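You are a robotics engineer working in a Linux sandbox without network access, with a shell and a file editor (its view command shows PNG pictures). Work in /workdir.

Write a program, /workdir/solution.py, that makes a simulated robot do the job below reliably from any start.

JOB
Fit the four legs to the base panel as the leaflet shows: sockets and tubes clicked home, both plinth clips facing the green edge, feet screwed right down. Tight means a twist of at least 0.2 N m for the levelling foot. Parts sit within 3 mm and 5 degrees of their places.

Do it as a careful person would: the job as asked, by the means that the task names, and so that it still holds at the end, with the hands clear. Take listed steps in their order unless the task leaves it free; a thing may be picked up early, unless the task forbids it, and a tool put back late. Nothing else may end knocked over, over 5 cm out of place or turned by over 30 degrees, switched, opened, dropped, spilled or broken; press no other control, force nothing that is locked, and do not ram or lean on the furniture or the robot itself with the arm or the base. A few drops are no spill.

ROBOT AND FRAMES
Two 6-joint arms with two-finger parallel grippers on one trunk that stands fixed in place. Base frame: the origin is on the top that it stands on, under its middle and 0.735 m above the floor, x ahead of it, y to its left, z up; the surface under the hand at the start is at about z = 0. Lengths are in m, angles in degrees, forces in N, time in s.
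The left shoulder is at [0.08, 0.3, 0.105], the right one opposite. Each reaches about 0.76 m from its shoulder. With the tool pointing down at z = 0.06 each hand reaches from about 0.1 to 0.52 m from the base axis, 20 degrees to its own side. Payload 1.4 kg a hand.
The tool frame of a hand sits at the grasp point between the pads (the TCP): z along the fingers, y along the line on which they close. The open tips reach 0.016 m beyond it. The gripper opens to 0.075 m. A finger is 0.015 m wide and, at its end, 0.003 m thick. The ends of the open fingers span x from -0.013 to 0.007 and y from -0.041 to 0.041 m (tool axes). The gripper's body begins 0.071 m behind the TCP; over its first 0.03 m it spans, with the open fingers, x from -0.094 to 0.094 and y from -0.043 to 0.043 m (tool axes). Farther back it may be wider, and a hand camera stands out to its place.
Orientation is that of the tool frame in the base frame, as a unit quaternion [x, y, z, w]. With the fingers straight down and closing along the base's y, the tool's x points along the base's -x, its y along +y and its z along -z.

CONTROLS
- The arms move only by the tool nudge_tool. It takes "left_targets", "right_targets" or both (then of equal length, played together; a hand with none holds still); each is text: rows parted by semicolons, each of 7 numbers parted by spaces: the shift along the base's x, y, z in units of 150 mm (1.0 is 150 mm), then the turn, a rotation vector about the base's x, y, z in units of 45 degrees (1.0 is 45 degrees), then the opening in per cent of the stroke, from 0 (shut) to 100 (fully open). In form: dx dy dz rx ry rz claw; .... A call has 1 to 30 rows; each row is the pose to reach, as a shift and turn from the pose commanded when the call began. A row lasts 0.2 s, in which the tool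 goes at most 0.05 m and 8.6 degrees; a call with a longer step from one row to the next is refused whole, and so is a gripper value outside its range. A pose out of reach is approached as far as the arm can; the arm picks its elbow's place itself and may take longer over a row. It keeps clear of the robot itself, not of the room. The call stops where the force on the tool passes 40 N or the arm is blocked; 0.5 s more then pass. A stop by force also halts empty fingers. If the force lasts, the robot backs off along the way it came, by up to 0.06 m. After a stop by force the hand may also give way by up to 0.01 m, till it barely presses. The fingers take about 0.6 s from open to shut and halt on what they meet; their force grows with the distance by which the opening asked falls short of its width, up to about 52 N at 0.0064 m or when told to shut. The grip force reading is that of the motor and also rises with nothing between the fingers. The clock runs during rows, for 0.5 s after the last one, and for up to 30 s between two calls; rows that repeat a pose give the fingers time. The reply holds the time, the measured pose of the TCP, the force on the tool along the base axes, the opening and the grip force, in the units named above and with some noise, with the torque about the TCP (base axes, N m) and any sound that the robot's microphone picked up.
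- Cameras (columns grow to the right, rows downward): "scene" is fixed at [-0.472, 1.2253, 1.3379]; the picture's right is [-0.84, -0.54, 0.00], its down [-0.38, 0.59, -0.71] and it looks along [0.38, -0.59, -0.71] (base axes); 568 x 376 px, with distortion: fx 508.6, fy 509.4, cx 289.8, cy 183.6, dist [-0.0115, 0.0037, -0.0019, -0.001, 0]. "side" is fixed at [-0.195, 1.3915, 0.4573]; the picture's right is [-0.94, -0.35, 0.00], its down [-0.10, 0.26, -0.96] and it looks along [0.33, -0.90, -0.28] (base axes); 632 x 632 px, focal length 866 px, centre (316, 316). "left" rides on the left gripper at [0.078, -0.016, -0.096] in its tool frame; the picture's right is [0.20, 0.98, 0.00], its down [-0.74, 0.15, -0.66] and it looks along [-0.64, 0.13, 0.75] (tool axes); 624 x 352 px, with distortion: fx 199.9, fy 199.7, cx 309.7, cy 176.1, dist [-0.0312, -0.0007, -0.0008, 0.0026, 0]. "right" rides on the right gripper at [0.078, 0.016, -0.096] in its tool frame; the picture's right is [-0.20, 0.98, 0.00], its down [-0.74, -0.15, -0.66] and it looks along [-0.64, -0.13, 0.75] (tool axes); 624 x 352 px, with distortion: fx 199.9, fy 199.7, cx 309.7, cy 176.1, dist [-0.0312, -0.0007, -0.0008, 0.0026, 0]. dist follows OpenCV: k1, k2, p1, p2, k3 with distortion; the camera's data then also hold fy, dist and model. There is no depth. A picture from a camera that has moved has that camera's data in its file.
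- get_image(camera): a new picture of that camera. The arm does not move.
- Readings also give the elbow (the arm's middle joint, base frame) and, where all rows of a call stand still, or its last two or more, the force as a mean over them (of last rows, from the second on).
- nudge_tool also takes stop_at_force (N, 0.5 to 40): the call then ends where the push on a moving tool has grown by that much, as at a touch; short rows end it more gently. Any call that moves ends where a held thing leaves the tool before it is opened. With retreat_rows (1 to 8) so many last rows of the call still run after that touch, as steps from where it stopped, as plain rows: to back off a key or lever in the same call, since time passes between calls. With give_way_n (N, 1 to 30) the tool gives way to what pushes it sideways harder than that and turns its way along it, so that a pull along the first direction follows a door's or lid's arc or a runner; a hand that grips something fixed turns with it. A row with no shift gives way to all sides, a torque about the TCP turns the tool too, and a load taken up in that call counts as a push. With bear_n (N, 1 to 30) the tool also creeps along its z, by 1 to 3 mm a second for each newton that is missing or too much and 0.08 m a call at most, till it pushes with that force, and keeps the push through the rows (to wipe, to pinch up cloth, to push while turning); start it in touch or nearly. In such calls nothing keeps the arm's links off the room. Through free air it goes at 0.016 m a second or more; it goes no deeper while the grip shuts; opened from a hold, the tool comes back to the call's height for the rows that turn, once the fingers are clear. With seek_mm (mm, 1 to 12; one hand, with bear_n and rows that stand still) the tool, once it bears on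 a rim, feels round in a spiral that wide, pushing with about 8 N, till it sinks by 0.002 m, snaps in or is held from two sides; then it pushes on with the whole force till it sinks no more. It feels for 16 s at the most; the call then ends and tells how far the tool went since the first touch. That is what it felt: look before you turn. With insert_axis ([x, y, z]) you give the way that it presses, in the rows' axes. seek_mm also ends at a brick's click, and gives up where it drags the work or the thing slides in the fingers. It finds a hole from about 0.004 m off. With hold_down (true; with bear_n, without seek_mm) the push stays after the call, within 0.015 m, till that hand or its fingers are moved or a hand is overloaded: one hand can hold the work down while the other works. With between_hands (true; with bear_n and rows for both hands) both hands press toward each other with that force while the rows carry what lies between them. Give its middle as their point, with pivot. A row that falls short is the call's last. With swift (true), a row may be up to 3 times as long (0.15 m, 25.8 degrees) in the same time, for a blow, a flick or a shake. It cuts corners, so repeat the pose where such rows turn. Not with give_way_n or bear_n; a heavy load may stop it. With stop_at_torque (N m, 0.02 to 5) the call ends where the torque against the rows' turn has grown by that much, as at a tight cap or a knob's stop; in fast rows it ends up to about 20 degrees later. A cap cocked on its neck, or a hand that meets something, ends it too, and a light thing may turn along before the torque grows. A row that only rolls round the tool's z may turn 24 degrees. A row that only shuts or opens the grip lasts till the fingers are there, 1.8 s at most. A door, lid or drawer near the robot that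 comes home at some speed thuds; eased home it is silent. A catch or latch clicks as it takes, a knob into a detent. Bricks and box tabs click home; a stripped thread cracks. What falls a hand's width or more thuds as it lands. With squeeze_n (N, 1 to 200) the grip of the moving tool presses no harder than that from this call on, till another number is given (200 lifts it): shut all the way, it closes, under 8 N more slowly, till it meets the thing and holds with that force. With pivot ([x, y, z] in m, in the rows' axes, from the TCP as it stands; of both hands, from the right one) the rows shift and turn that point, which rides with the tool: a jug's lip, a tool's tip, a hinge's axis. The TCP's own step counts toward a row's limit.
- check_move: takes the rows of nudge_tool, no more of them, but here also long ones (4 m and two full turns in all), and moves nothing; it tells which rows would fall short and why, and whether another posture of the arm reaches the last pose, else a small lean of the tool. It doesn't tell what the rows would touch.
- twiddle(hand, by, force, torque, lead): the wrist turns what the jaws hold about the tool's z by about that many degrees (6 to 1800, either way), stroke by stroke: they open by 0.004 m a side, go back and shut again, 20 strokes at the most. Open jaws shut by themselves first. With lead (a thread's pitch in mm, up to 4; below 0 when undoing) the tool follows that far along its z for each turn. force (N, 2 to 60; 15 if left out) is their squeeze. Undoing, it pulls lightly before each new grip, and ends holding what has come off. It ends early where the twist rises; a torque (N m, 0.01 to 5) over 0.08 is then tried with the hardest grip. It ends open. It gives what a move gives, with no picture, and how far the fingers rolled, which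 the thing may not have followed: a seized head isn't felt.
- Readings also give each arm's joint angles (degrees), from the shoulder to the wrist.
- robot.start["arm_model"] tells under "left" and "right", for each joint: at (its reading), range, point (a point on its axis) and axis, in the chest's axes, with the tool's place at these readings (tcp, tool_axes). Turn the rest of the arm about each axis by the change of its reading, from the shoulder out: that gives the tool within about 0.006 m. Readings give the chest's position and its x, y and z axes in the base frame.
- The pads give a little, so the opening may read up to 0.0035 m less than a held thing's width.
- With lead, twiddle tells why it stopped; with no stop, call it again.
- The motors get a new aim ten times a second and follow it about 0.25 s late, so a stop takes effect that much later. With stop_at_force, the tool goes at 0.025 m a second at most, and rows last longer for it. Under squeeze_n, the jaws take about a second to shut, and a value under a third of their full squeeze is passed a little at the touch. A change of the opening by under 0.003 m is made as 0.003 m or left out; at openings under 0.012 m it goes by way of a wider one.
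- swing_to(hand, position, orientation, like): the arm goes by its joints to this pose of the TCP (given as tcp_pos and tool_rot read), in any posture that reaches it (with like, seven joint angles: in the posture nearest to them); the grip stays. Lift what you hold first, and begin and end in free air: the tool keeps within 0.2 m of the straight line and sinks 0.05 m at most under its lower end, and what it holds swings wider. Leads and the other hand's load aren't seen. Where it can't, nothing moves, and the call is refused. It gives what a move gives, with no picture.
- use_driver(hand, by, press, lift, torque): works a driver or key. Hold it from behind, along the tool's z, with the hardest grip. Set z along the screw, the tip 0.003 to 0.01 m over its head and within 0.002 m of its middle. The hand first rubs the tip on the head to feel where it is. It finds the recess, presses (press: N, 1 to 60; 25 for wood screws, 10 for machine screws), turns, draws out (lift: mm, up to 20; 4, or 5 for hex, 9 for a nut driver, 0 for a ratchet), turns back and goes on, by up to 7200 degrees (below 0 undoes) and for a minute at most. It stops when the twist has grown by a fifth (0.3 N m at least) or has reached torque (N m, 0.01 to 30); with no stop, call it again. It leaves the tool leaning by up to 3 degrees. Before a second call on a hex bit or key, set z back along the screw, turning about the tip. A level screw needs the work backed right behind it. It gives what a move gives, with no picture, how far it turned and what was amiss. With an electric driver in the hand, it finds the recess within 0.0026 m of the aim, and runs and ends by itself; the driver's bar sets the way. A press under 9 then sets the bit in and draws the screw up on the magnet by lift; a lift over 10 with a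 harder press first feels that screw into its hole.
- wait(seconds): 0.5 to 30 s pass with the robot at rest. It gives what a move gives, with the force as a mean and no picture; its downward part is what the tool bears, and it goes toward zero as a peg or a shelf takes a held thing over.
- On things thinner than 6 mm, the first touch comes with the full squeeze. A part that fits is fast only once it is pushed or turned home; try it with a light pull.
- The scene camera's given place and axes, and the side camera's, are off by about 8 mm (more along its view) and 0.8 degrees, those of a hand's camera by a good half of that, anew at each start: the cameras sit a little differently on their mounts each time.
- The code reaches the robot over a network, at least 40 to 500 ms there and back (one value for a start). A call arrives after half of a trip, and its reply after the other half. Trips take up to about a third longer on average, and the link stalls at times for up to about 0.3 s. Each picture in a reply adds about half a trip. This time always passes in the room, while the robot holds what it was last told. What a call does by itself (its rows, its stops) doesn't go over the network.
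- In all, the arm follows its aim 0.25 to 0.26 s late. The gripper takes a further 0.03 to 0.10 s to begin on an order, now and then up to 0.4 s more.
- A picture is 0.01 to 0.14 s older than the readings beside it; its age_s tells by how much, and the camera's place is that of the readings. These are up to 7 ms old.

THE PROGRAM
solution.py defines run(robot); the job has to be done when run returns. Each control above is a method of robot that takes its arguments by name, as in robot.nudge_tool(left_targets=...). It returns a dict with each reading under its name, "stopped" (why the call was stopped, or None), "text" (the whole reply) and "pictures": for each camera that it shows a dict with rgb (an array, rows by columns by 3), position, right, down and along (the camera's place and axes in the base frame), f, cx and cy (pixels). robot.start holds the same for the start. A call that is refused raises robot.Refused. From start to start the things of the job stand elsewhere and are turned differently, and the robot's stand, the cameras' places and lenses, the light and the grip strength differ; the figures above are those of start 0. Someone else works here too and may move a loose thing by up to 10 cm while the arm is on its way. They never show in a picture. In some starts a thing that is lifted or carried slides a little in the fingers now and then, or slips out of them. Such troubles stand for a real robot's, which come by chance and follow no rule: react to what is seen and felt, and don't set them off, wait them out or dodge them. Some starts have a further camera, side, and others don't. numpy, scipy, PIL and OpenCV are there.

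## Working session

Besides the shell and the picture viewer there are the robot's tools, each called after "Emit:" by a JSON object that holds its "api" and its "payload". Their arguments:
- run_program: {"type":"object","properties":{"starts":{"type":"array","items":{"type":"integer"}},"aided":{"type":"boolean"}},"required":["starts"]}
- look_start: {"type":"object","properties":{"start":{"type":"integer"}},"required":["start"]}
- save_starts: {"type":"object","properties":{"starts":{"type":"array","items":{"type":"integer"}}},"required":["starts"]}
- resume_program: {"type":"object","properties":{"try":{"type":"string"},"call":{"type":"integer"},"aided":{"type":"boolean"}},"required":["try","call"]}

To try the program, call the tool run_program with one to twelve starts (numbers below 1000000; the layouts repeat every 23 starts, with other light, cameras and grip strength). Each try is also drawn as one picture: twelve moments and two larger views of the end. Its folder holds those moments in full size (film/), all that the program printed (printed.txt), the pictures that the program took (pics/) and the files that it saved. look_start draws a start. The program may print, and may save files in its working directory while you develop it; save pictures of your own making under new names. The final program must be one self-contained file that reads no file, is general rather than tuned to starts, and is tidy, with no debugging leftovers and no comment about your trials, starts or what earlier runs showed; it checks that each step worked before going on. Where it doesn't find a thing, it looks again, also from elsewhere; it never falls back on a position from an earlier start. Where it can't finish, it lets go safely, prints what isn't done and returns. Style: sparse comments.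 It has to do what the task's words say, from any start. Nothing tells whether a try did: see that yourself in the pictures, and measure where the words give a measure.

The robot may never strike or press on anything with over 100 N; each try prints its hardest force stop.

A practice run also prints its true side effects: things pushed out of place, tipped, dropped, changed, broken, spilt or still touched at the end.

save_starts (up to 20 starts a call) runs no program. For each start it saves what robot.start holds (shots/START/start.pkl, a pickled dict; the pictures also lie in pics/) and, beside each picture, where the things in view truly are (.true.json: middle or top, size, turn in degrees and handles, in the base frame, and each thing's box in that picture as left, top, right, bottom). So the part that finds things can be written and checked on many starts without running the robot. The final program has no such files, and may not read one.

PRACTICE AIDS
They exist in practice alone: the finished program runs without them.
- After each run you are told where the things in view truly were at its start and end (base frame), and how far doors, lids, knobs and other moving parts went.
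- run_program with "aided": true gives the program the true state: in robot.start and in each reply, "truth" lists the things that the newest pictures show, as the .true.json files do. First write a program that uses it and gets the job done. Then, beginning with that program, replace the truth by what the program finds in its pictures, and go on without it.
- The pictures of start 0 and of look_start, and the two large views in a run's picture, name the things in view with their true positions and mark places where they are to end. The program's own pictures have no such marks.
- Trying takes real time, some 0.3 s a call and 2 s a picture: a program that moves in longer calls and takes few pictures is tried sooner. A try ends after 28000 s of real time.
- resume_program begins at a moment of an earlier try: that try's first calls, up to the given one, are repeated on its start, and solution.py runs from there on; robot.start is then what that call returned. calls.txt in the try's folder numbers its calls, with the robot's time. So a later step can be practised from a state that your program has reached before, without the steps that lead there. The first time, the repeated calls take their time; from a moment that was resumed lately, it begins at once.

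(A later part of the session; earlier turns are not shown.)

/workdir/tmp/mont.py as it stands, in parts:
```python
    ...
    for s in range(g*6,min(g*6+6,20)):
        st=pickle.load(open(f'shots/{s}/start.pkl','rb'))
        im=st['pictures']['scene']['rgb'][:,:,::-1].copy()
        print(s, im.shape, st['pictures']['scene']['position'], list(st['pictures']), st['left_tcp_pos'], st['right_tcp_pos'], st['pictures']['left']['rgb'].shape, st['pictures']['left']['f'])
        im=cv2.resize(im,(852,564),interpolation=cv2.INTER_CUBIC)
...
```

View /workdir/tmp/m0.png

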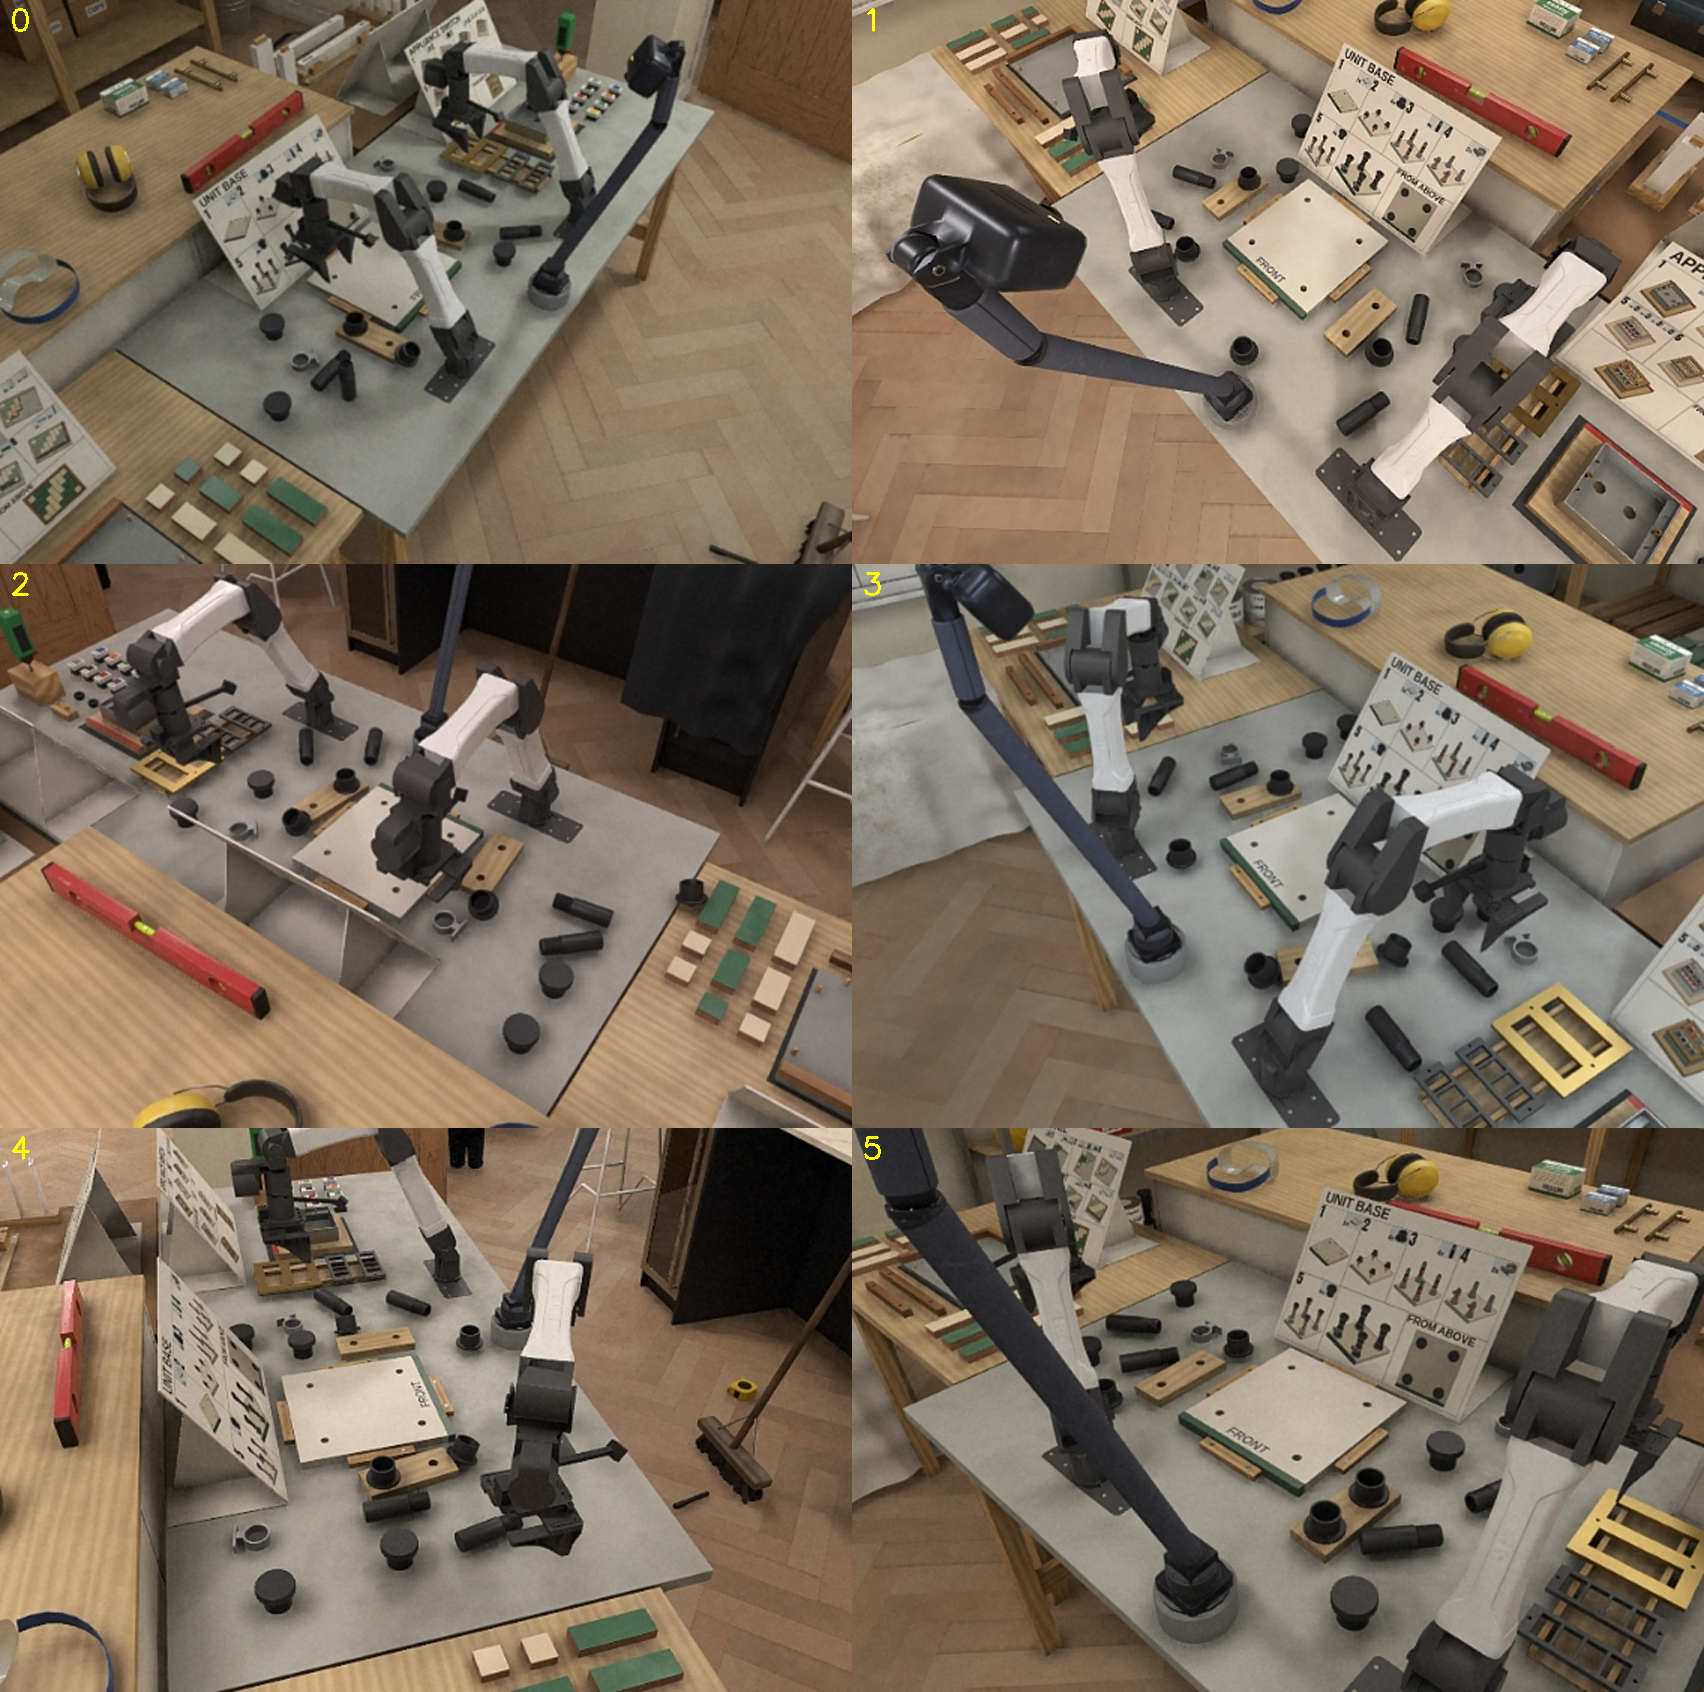

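View /workdir/tmp/m1.png

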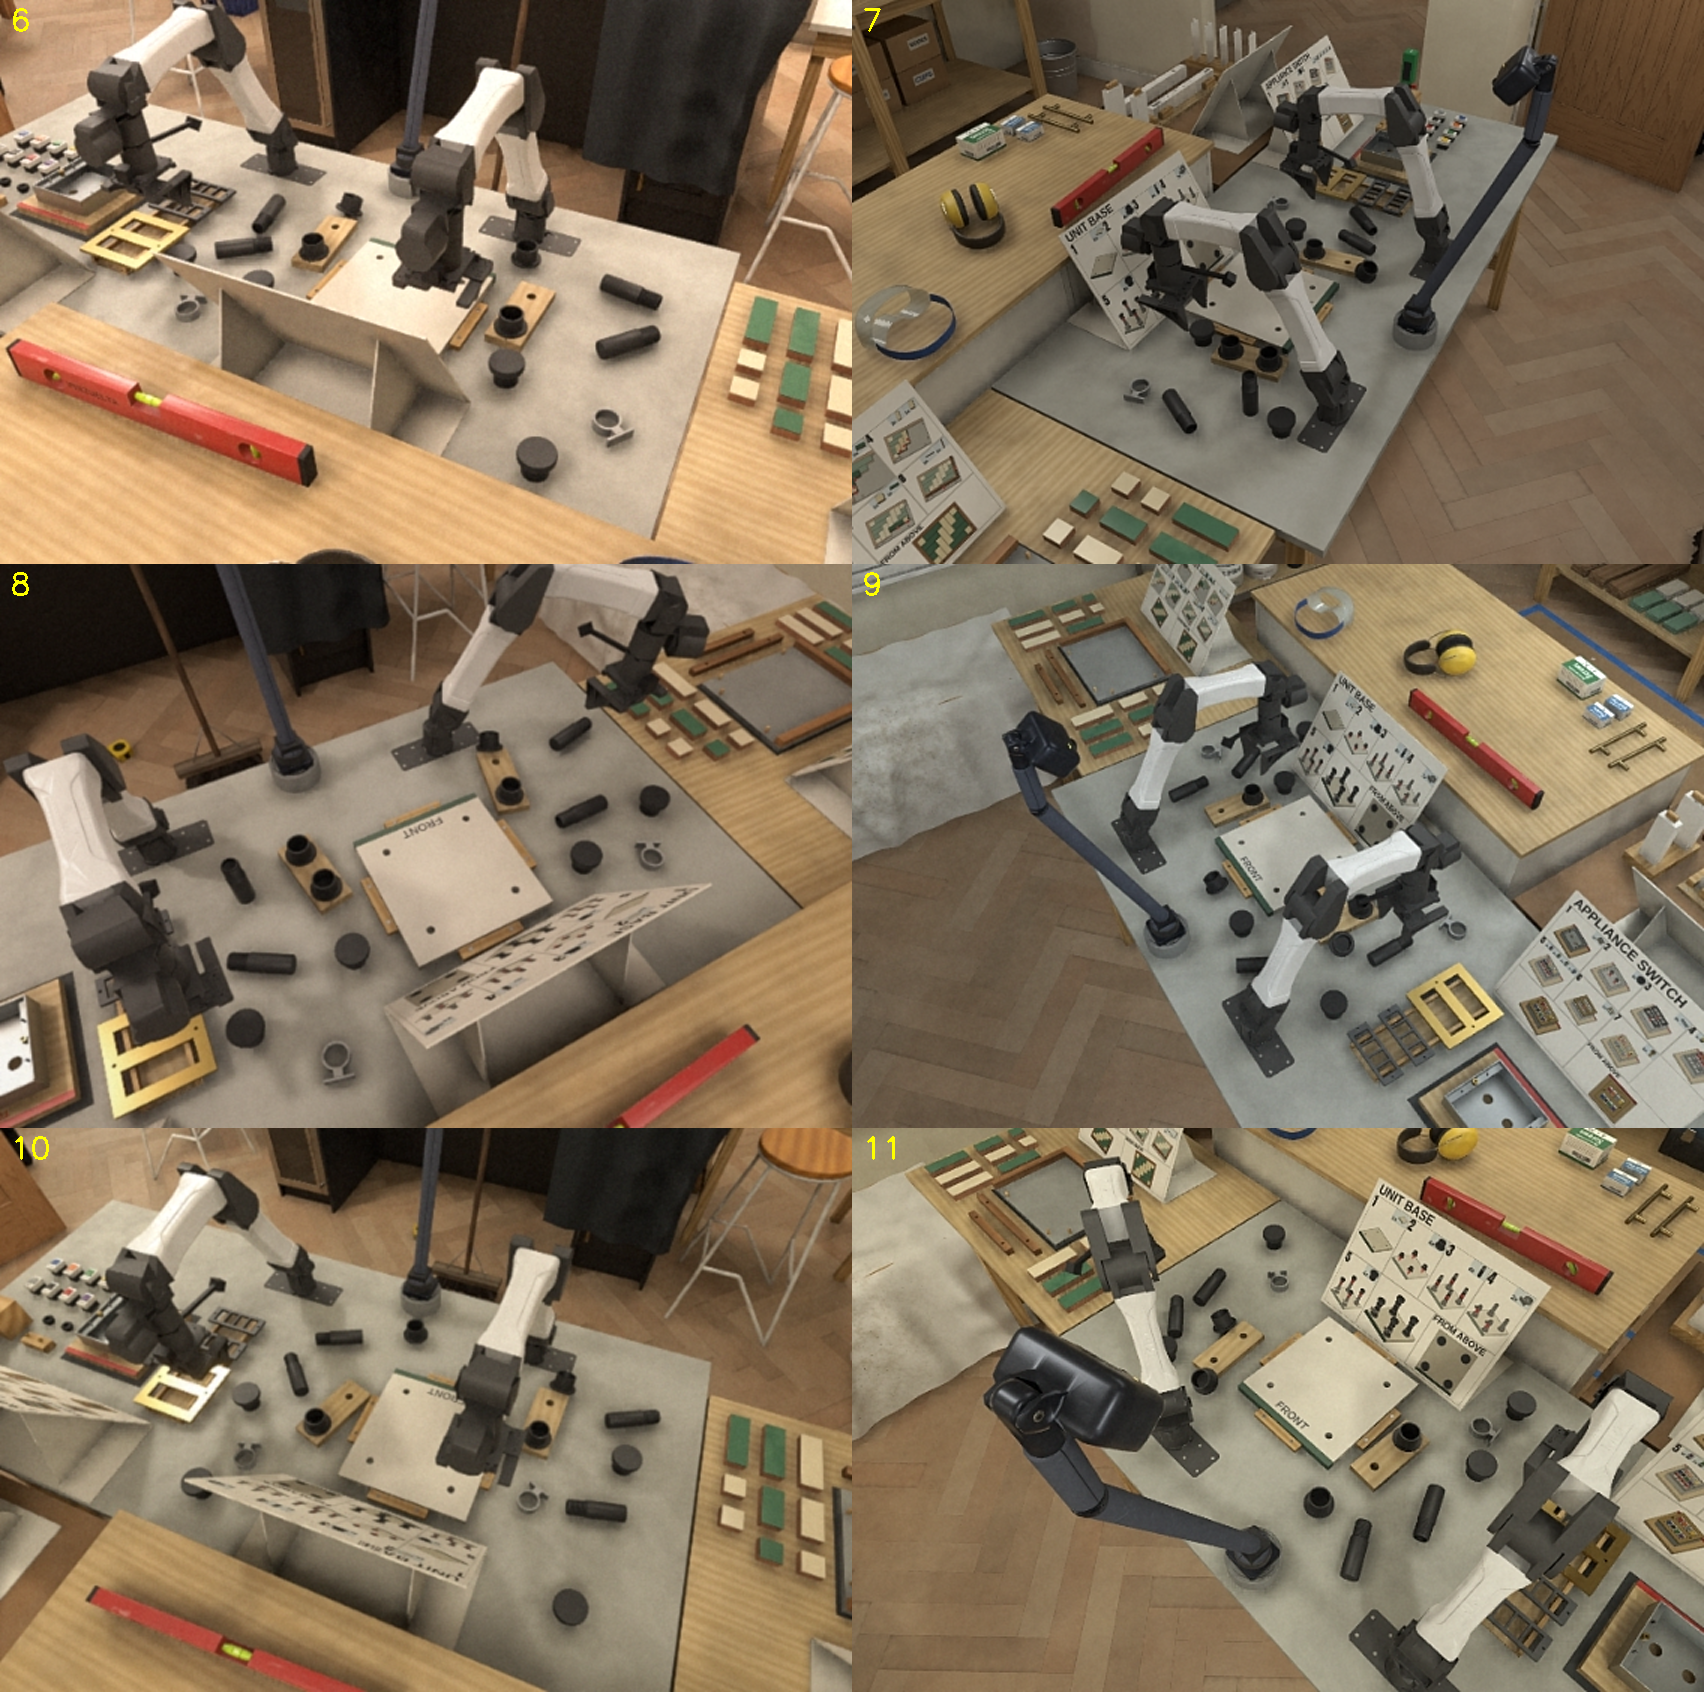

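View /workdir/tmp/m2.png

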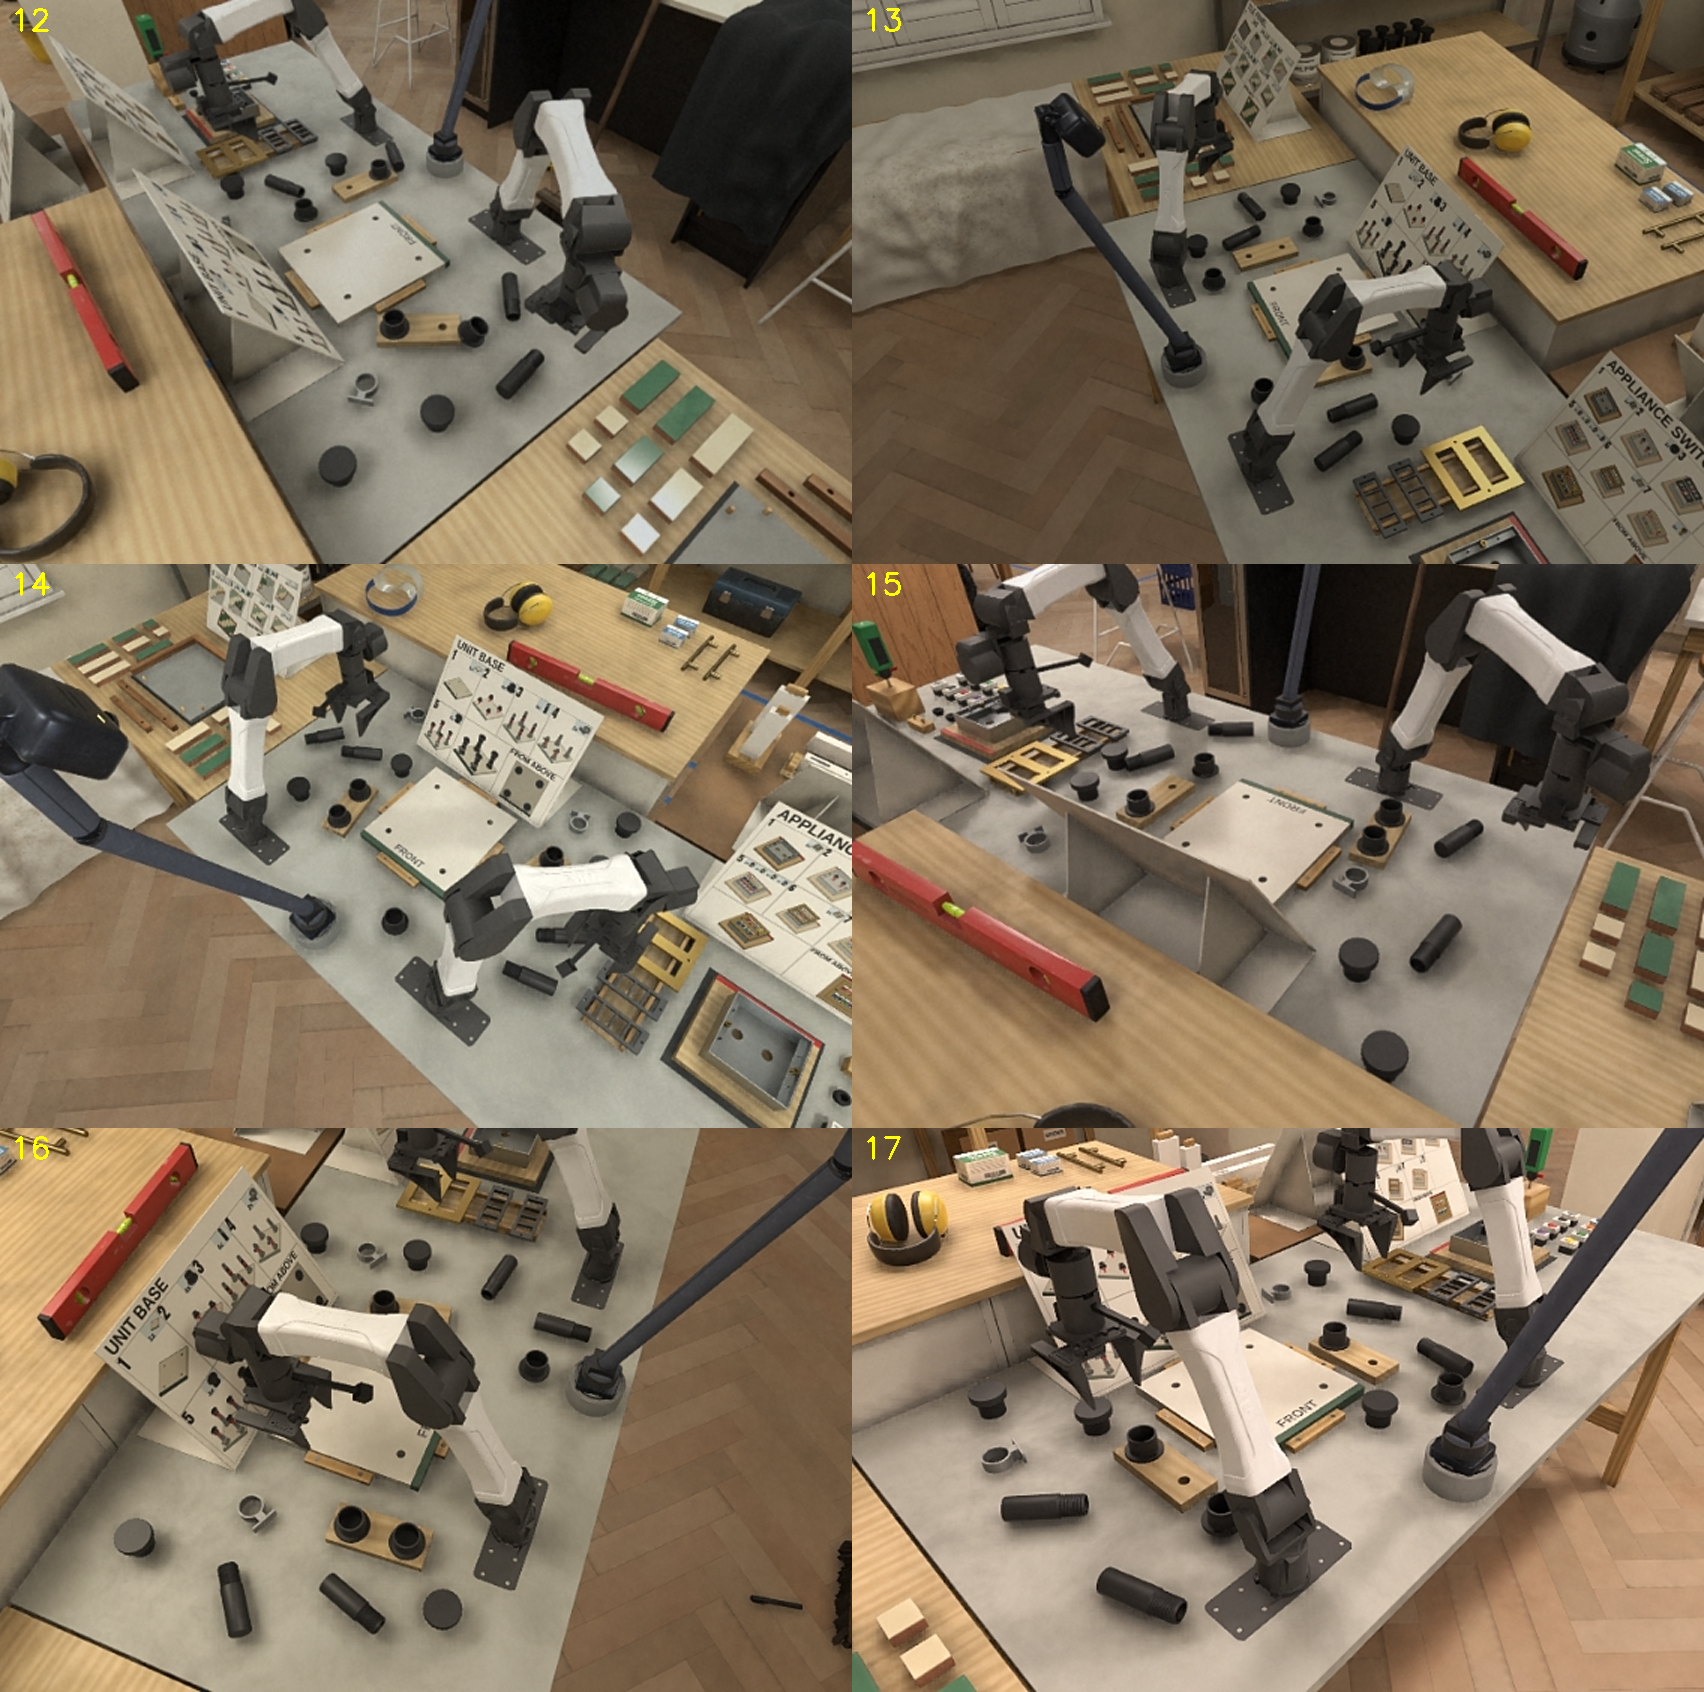

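```bash
cd /workdir; cat > tmp/lay.py <<'E'
import json,glob,sys
import numpy as np
def things(s):
    T=[]
    for f in sorted(glob.glob(f'shots/{s}/pics/*.true.json')):
        for t in json.load(open(f))['things']:
            if not any(u['name']==t['name'] and u['centre']==t['centre'] for u in T): T.append(t)
    return T
if __name__=='__main__':
  for s in list(range(23))+[23,24]:
    T=things(s)
    print('start',s)
    for n in sorted(set(t['name'] for t in T)):
        if n in('face plate','plate rest') and s: continue
        print('  ',n[:14],' '.join('(%d,%d,%d y%d t%d)'%(*[round(c*1000) for c in t['centre']],t['yaw'],t['tilt']) for t in T if t['name']==n))
E
python3 tmp/lay.py
```

```text
start 0
   face plate (440,-375,22 y-90 t0)
   leg socket (166,350,22 y145 t27) (297,-42,28 y-81 t0) (312,351,28 y-87 t0) (388,-28,28 y-81 t0)
   leg tube (216,500,54 y-90 t0) (158,-148,17 y-139 t90) (281,477,17 y-89 t90) (342,-229,17 y179 t90)
   levelling foot (465,459,21 y-166 t0) (428,-160,21 y67 t0) (307,617,21 y45 t0) (150,-44,21 y121 t0)
   plate rest (360,-375,9 y-90 t0)
   plinth clip (351,487,9 y-33 t0) (627,-196,9 y88 t0)
start 1
   leg socket (153,336,22 y-83 t0) (86,61,22 y82 t0) (391,391,28 y-90 t0) (282,-132,22 y89 t0)
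   leg tube (151,470,17 y-66 t90) (168,-192,17 y-10 t90) (302,499,17 y-66 t90) (395,-138,17 y-151 t90)
   levelling foot (481,347,21 y-159 t0) (407,-252,21 y-100 t0) (619,436,21 y129 t0) (568,-238,21 y-97 t0)
   plinth clip (394,508,9 y115 t0) (574,-153,9 y131 t0)
start 2
   leg socket (101,655,22 y-150 t28) (227,-71,28 y-99 t0) (344,352,22 y-75 t28) (377,-78,22 y95 t28)
   leg tube (247,506,17 y-81 t90) (84,-113,17 y32 t90) (329,525,17 y-46 t90) (173,-238,17 y44 t90)
   levelling foot (417,542,21 y-34 t0) (492,-282,21 y171 t0) (537,547,21 y10 t0) (334,-218,21 y31 t0)
   plinth clip (411,320,9 y180 t0) (451,-159,9 y-134 t0)
   socket block (242,307,9 y-84 t0)
start 3
   leg socket (141,195,22 y0 t0) (128,-126,22 y-27 t28) (412,276,28 y-94 t0) (334,-210,22 y-101 t28)
   leg tube (218,447,17 y-133 t90) (230,-340,17 y-93 t90) (352,367,17 y3 t90) (418,-301,17 y-92 t90)
   levelling foot (556,361,21 y-87 t0) (459,-194,21 y78 t0) (665,381,21 y33 t0) (542,-217,21 y96 t0)
   long green til (140,654,9 y0 t0)
   plinth clip (389,453,9 y-23 t0) (529,-314,9 y160 t0)
   square cream t (249,654,9 y0 t0)
start 4
   leg socket (227,351,22 y-28 t27) (104,11,22 y102 t0) (376,373,28 y-82 t0) (346,-107,22 y19 t28)
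   leg tube (244,535,17 y-169 t90) (190,-174,17 y129 t90) (371,444,17 y180 t90) (355,-224,17 y118 t90)
   levelling foot (579,569,21 y139 t0) (449,-60,21 y-143 t0) (390,540,21 y-23 t0) (569,-120,21 y-31 t0)
   plinth clip (602,440,9 y82 t0) (458,-167,9 y20 t0)
start 5
   leg socket (175,428,22 y-154 t0) (192,-43,28 y-94 t0) (441,373,22 y116 t0) (284,-49,28 y-94 t0)
   leg tube (303,468,17 y-30 t90) (245,-130,17 y-42 t90) (364,595,17 y-58 t90) (413,-188,17 y157 t90)
   levelling foot (511,610,21 y72 t0) (116,-149,21 y-15 t0) (235,568,21 y2 t0) (430,-83,21 y147 t0)
   plinth clip (444,475,9 y90 t0) (569,-129,9 y-6 t0)
start 6
   leg socket (152,328,22 y-82 t0) (154,-60,22 y81 t28) (349,377,28 y-91 t0) (317,-40,28 y-83 t0)
   leg tube (168,534,17 y82 t90) (246,-200,17 y13 t90) (295,565,17 y139 t90) (361,-173,17 y129 t90)
   levelling foot (449,410,21 y113 t0) (455,-66,21 y68 t0) (595,516,21 y168 t0) (453,-245,21 y177 t0)
   plinth clip (476,587,9 y143 t0) (544,-154,9 y-67 t0)
start 7
   leg socket (240,253,28 y-83 t0) (183,-137,22 y-102 t28) (331,264,28 y-83 t0) (334,-145,28 y-84 t0)
   leg tube (213,376,54 y-62 t0) (284,-341,17 y143 t90) (331,461,17 y150 t90) (260,-244,17 y-15 t90)
   levelling foot (415,251,21 y-91 t0) (512,-155,21 y-135 t0) (131,391,21 y49 t0) (422,-207,21 y-84 t0)
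   plinth clip (444,449,9 y-167 t0) (533,-313,9 y99 t0)
   socket block (285,258,9 y-83 t0) (289,-149,9 y-84 t0)
start 8
   leg socket (125,391,22 y81 t28) (205,-62,28 y-80 t0) (263,356,28 y-104 t0) (295,-47,28 y-80 t0)
   leg tube (177,568,17 y103 t90) (234,-181,54 y-103 t0) (365,459,17 y-90 t90) (379,-194,17 y-121 t90)
   levelling foot (460,397,21 y152 t0) (478,-246,21 y71 t0) (413,596,21 y-5 t0) (435,-54,21 y131 t0)
   plinth clip (507,518,9 y-117 t0) (579,-142,9 y76 t0)
start 9
   leg socket (160,70,22 y24 t28) (323,-226,22 y-131 t28) (374,265,28 y-93 t0) (414,-169,28 y-93 t0)
   leg tube (247,384,17 y3 t90) (143,-174,17 y-28 t90) (426,391,17 y29 t90) (408,-293,17 y1 t90)
   levelling foot (469,263,21 y-75 t0) (157,-64,21 y171 t0) (622,397,21 y-149 t0) (222,-344,21 y-11 t0)
   plinth clip (365,484,9 y57 t0) (570,-322,9 y-165 t0)
   socket block (328,268,9 y-93 t0) (368,-166,9 y-93 t0)
start 10
   leg socket (136,390,22 y161 t28) (113,34,22 y33 t0) (284,372,28 y-92 t0) (419,-57,28 y-108 t0)
   leg tube (168,544,17 y117 t90) (190,-126,17 y-64 t90) (396,515,17 y-76 t90) (319,-167,17 y-137 t90)
   levelling foot (589,509,21 y-45 t0) (624,-200,21 y62 t0) (277,547,21 y158 t0) (416,-226,21 y63 t0)
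   plinth clip (416,396,9 y-113 t0) (533,-158,9 y-71 t0)
start 11
   leg socket (180,354,22 y94 t28) (158,-6,22 y-135 t0) (315,449,22 y128 t28) (382,-34,28 y-94 t0)
   leg tube (251,541,17 y49 t90) (144,-114,17 y27 t90) (368,558,17 y19 t90) (290,-161,17 y-158 t90)
   levelling foot (592,573,21 y-6 t0) (607,-150,21 y-48 t0) (168,474,21 y97 t0) (433,-173,21 y51 t0)
   plinth clip (504,463,9 y147 t0) (517,-127,9 y5 t0)
start 12
   leg socket (314,476,22 y-175 t27) (168,-61,28 y-91 t0) (425,374,28 y-127 t0) (395,-42,22 y-160 t0)
   leg tube (192,454,17 y51 t90) (90,-108,17 y158 t90) (304,595,17 y-171 t90) (387,-166,17 y113 t90)
   levelling foot (650,546,21 y65 t0) (238,-161,21 y-171 t0) (475,570,21 y-22 t0) (493,-233,21 y-49 t0)
   plinth clip (539,444,9 y131 t0) (573,-125,9 y-12 t0)
start 13
   leg socket (151,234,22 y-111 t0) (134,-140,22 y-44 t0) (462,323,22 y-69 t0) (351,-134,28 y-95 t0)
   leg tube (274,364,17 y15 t90) (219,-334,17 y17 t90) (345,481,17 y99 t90) (291,-251,17 y-179 t90)
   levelling foot (152,369,21 y-1 t0) (363,-348,21 y-87 t0) (464,481,21 y-65 t0) (470,-146,21 y109 t0)
   plinth clip (558,436,9 y-87 t0) (531,-238,9 y20 t0)
   square cream t (249,654,9 y0 t0) (318,654,9 y0 t0)
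start 14
   grid yoke (235,-575,22 y-90 t0) (313,-575,22 y-90 t0)
   leg socket (222,164,28 y-77 t0) (115,-122,22 y-1 t0) (311,185,28 y-77 t0) (460,-293,28 y-101 t0)
   leg tube (412,281,17 y124 t90) (203,-408,17 y106 t90) (388,405,17 y146 t90) (321,-411,17 y129 t90)
   levelling foot (215,305,21 y-115 t0) (660,-379,21 y43 t0) (443,163,21 y72 t0) (509,-391,21 y113 t0)
   plinth clip (626,276,9 y-170 t0) (603,-284,9 y112 t0)
start 15
   leg socket (185,352,28 y-83 t0) (237,-57,22 y-166 t0) (276,364,28 y-83 t0) (421,-68,28 y-90 t0)
   leg tube (167,483,17 y164 t90) (69,-119,17 y-55 t90) (427,546,17 y-5 t90) (271,-189,17 y-21 t90)
   levelling foot (524,468,21 y16 t0) (314,-247,21 y-157 t0) (642,568,21 y-61 t0) (430,-209,21 y-127 t0)
   plinth clip (365,373,9 y82 t0) (591,-166,9 y-17 t0)
start 16
   leg socket (206,391,28 y-87 t0) (114,-5,22 y-4 t0) (298,397,28 y-87 t0) (424,-30,28 y-79 t0)
   leg tube (247,509,17 y162 t90) (90,-115,17 y-178 t90) (415,566,17 y-50 t90) (243,-192,17 y81 t90)
   levelling foot (117,472,21 y109 t0) (630,-147,21 y-172 t0) (598,540,21 y91 t0) (415,-180,21 y-39 t0)
   plinth clip (458,427,9 y-112 t0) (514,-161,9 y-113 t0)
start 17
   leg socket (172,296,22 y119 t0) (115,-151,22 y-69 t0) (356,287,28 y-90 t0) (353,-138,28 y-92 t0)
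   leg tube (147,445,17 y-161 t90) (181,-238,17 y-9 t90) (357,448,17 y-131 t90) (378,-288,17 y-152 t90)
   levelling foot (472,296,21 y130 t0) (165,-27,21 y113 t0) (631,390,21 y55 t0) (562,-324,21 y-38 t0)
   plinth clip (504,438,9 y-9 t0) (578,-219,9 y165 t0)
   socket block (310,287,9 y-90 t0)
start 18
   leg socket (291,251,22 y-169 t28) (206,-127,28 y-103 t0) (448,292,28 y-73 t0)
   leg tube (200,412,17 y-104 t90) (262,-309,17 y12 t90) (331,445,17 y164 t90) (450,-345,17 y-179 t90)
   levelling foot (579,446,21 y113 t0) (492,-251,21 y149 t0) (655,343,21 y-177 t0) (377,-250,21 y45 t0)
   long green til (140,654,9 y0 t0)
   plinth clip (450,387,9 y101 t0) (599,-317,9 y-153 t0)
   square cream t (249,654,9 y0 t0) (319,654,9 y0 t0)
start 19
   leg socket (184,357,28 y-77 t0) (293,-23,28 y-105 t0) (400,370,22 y39 t0) (382,-46,28 y-105 t0)
   leg tube (235,453,54 y-89 t0) (185,-137,17 y-72 t90) (439,471,17 y-8 t90) (295,-184,54 y-53 t0)
   levelling foot (301,592,21 y-57 t0) (506,-112,21 y16 t0) (596,482,21 y-118 t0) (421,-244,21 y-74 t0)
   plinth clip (454,536,9 y-130 t0) (550,-245,9 y125 t0)
start 20
   leg socket (133,402,22 y-18 t0) (124,55,22 y-112 t0) (444,390,28 y-89 t0) (385,-26,28 y-91 t0)
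   leg tube (180,516,17 y-32 t90) (261,-150,17 y138 t90) (282,538,17 y91 t90) (384,-176,17 y-52 t90)
   levelling foot (385,485,21 y166 t0) (610,-113,21 y58 t0) (405,606,21 y161 t0) (286,-248,21 y-177 t0)
   plinth clip (528,530,9 y-14 t0) (510,-248,9 y-65 t0)
start 21
   leg socket (261,366,22 y140 t27) (167,-75,22 y-13 t28) (409,384,28 y-82 t0) (315,-26,28 y-78 t0)
   leg tube (106,501,17 y-4 t90) (155,-154,17 y-15 t90) (326,513,17 y34 t90) (303,-203,17 y-38 t90)
   levelling foot (160,379,21 y47 t0) (561,-127,21 y98 t0) (467,478,21 y-158 t0) (448,-117,21 y-167 t0)
   plinth clip (374,617,9 y-123 t0) (650,-194,9 y-74 t0)
start 22
   leg socket (144,332,22 y-81 t28) (114,15,22 y-99 t0) (274,255,28 y-112 t0) (438,-133,22 y-87 t28)
   leg tube (265,397,17 y-56 t90) (187,-241,17 y-114 t90) (394,374,17 y171 t90) (287,-291,17 y-127 t90)
   levelling foot (469,308,21 y101 t0) (408,-239,21 y-113 t0) (177,457,21 y157 t0) (462,-346,21 y-53 t0)
   plinth clip (525,400,9 y-89 t0) (558,-257,9 y-39 t0)
   socket block (231,272,9 y-112 t0) (336,-142,9 y-87 t0)
start 23
   leg socket (166,350,22 y145 t27) (297,-42,28 y-81 t0) (312,351,28 y-87 t0) (388,-28,28 y-81 t0)
   leg tube (216,500,54 y-90 t0) (158,-148,17 y-139 t90) (281,477,17 y-89 t90) (342,-229,17 y179 t90)
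   levelling foot (465,459,21 y-166 t0) (428,-160,21 y67 t0) (307,617,21 y45 t0) (150,-44,21 y121 t0)
   plinth clip (351,487,9 y-33 t0) (627,-196,9 y88 t0)
start 24
   leg socket (153,336,22 y-83 t0) (86,61,22 y82 t0) (391,391,28 y-90 t0) (282,-132,22 y89 t0)
   leg tube (151,470,17 y-66 t90) (168,-192,17 y-10 t90) (302,499,17 y-66 t90) (395,-138,17 y-151 t90)
   levelling foot (481,347,21 y-159 t0) (407,-252,21 y-100 t0) (619,436,21 y129 t0) (568,-238,21 y-97 t0)
   plinth clip (394,508,9 y115 t0) (574,-153,9 y131 t0)
```

```bash
cd /workdir; cat > tmp/mont2.py <<'E'
import pickle, numpy as np, cv2, json
ims=[]
for s in range(40):
    st=pickle.load(open(f'shots/{s}/start.pkl','rb'))
    P=st['pictures']
    print(s,P['scene']['position'],P['scene']['f'], (P['side']['position'],P['side']['f']) if 'side' in P else None, P['left']['rgb'].shape,P['left']['f'],P['left']['cx'],P['left']['cy'],P['right']['f'])
    if 'side' in P and len(ims)<24:
        im=cv2.resize(P['side']['rgb'][:,:,::-1],(300,300),interpolation=cv2.INTER_AREA)
        cv2.putText(im,str(s),(10,30),0,1,(0,255,255),2)
        ims.append(im)
cv2.imwrite('tmp/m.png',np.vstack([np.hstack(ims[i:i+6]) for i in (0,6,12,18)]))
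E
python3 tmp/mont2.py
```

```text
0 [-0.472   1.2253  1.3379] 508.6 (array([-0.195 ,  1.3915,  0.4573]), 866.0) (352, 624, 3) 199.9 309.7 176.1 199.9
1 [-0.1054 -0.2832  0.948 ] 328.4 (array([ 1.0173, -0.3495,  0.5359]), 561.7) (352, 624, 3) 199.9 309.7 176.1 199.9
2 [1.0999 0.7918 1.0366] 486.6 (array([ 0.0439, -0.5985,  0.8192]), 594.0) (352, 624, 3) 199.9 309.7 176.1 199.9
3 [-0.2668 -0.812   0.9886] 508.6 (array([0.7842, 1.2264, 0.6508]), 799.9) (352, 624, 3) 199.9 309.7 176.1 199.9
4 [0.5475 1.2918 0.9061] 508.6 (array([-0.6199, -0.7443,  0.6224]), 740.4) (352, 624, 3) 199.9 309.7 176.1 199.9
5 [-0.3062 -0.4271  0.6911] 442.2 (array([0.596 , 1.0681, 0.498 ]), 690.9) (352, 624, 3) 199.9 309.7 176.1 199.9
6 [1.2682 0.7066 0.8882] 508.6 (array([-0.0855,  0.9931,  0.5741]), 552.1) (352, 624, 3) 199.9 309.7 176.1 199.9
7 [-0.3494  1.257   1.2059] 508.6 (array([-0.2404,  1.2141,  0.4574]), 865.4) (352, 624, 3) 199.9 309.7 176.1 199.9
8 [ 0.8448 -0.1192  0.9042] 377.7 (array([-0.5929,  1.1279,  0.4238]), 707.4) (352, 624, 3) 199.9 309.7 176.1 199.9
9 [-0.2432 -0.9483  1.496 ] 508.6 (array([-0.2797,  1.1983,  0.6474]), 684.8) (352, 624, 3) 199.9 309.7 176.1 199.9
10 [0.8737 0.3857 0.938 ] 348.9 (array([-0.1755,  0.9219,  0.5747]), 644.8) (352, 624, 3) 199.9 309.7 176.1 199.9
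11 [-0.1754 -0.247   1.0014] 368.7 (array([ 1.1306, -0.2015,  0.5852]), 555.2) (352, 624, 3) 199.9 309.7 176.1 199.9
12 [0.7294 0.8865 0.7925] 335.3 (array([-0.686 ,  2.1218,  0.923 ]), 868.2) (352, 624, 3) 199.9 309.7 176.1 199.9
13 [-0.2256 -1.1065  1.3161] 508.6 (array([-0.6984,  1.5065,  0.5605]), 868.2) (352, 624, 3) 199.9 309.7 176.1 199.9
14 [-0.134  -0.4405  0.9371] 309.5 (array([-0.4097,  1.5267,  0.4745]), 868.2) (352, 624, 3) 199.9 309.7 176.1 199.9
15 [1.0327 0.6992 0.6876] 393.9 (array([-0.9518,  1.493 ,  0.5291]), 800.2) (352, 624, 3) 199.9 309.7 176.1 199.9
16 [0.0515 0.7149 1.007 ] 444.0 (array([-0.0951,  1.0697,  0.4647]), 487.2) (352, 624, 3) 199.9 309.7 176.1 199.9
17 [-0.3216  0.6855  0.6594] 446.5 (array([-0.1082,  1.2819,  0.5844]), 733.7) (352, 624, 3) 199.9 309.7 176.1 199.9
18 [-0.1425 -0.5496  0.7548] 401.4 (array([-0.8331, -1.0357,  0.7978]), 861.5) (352, 624, 3) 199.9 309.7 176.1 199.9
19 [0.8343 0.373  0.957 ] 339.6 (array([-1.0783,  1.8725,  0.5931]), 868.2) (352, 624, 3) 199.9 309.7 176.1 199.9
20 [0.0926 0.807  0.8756] 361.4 (array([1.0816, 0.5518, 0.5672]), 519.6) (352, 624, 3) 199.9 309.7 176.1 199.9
21 [-0.1577 -0.3061  0.9509] 348.9 (array([-1.026 ,  1.9944,  0.5025]), 868.2) (352, 624, 3) 199.9 309.7 176.1 199.9
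22 [0.4708 0.5621 0.9435] 329.2 (array([-0.3935,  1.5825,  0.4568]), 868.2) (352, 624, 3) 199.9 309.7 176.1 199.9
23 [0.8692 0.3946 0.939 ] 424.5 (array([-0.581 ,  1.1468,  0.4825]), 706.8) (352, 624, 3) 199.9 309.7 176.1 199.9
24 [-0.4405  0.871   1.0356] 508.6 (array([0.7569, 0.9533, 0.491 ]), 654.8) (352, 624, 3) 199.9 309.7 176.1 199.9
25 [1.0321 0.6985 1.1572] 459.9 (array([-0.7053,  2.1941,  0.7761]), 868.2) (352, 624, 3) 199.9 309.7 176.1 199.9
26 [0.8593 0.3393 0.9686] 321.6 (array([-0.6795,  1.4097,  0.5682]), 861.3) (352, 624, 3) 199.9 309.7 176.1 199.9
27 [0.6639 0.923  1.2513] 418.7 (array([-0.0891,  1.4116,  0.5891]), 868.1) (352, 624, 3) 199.9 309.7 176.1 199.9
28 [-0.4494 -0.721   0.8468] 508.6 (array([0.5331, 1.4561, 0.5108]), 868.2) (352, 624, 3) 199.9 309.7 176.1 199.9
29 [1.0502 0.6159 1.17  ] 466.1 (array([-0.1116,  1.0179,  0.4861]), 547.8) (352, 624, 3) 199.9 309.7 176.1 199.9
30 [-0.2145  0.9775  0.9529] 508.6 (array([0.0064, 0.9531, 0.3149]), 583.7) (352, 624, 3) 199.9 309.7 176.1 199.9
31 [0.8627 0.1947 0.9443] 466.4 (array([-0.2077,  0.9878,  0.3472]), 541.7) (352, 624, 3) 199.9 309.7 176.1 199.9
32 [-0.0613 -0.7394  1.1974] 473.0 (array([-0.6548, -1.3101,  0.6909]), 868.2) (352, 624, 3) 199.9 309.7 176.1 199.9
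33 [0.8185 0.416  0.968 ] 336.7 (array([-0.3833,  1.1832,  0.688 ]), 691.9) (352, 624, 3) 199.9 309.7 176.1 199.9
34 [1.338  0.4349 0.9981] 508.6 (array([-0.3276, -0.6118,  0.4542]), 566.7) (352, 624, 3) 199.9 309.7 176.1 199.9
35 [-0.1674 -0.3729  0.9757] 390.7 (array([-0.5844, -1.3826,  0.5385]), 868.2) (352, 624, 3) 199.9 309.7 176.1 199.9
36 [0.8513 1.4706 0.9959] 508.6 (array([-0.6314, -0.8267,  0.4524]), 807.9) (352, 624, 3) 199.9 309.7 176.1 199.9
37 [-0.2708 -0.555   1.2425] 439.3 (array([ 1.0277, -0.5826,  0.5691]), 517.2) (352, 624, 3) 199.9 309.7 176.1 199.9
38 [ 1.0467 -0.0982  0.8492] 428.7 (array([-1.0872, -1.6676,  0.6658]), 868.2) (352, 624, 3) 199.9 309.7 176.1 199.9
39 [1.0168 0.2545 0.84  ] 419.0 (array([-0.2559,  1.065 ,  1.0673]), 665.6) (352, 624, 3) 199.9 309.7 176.1 199.9
```

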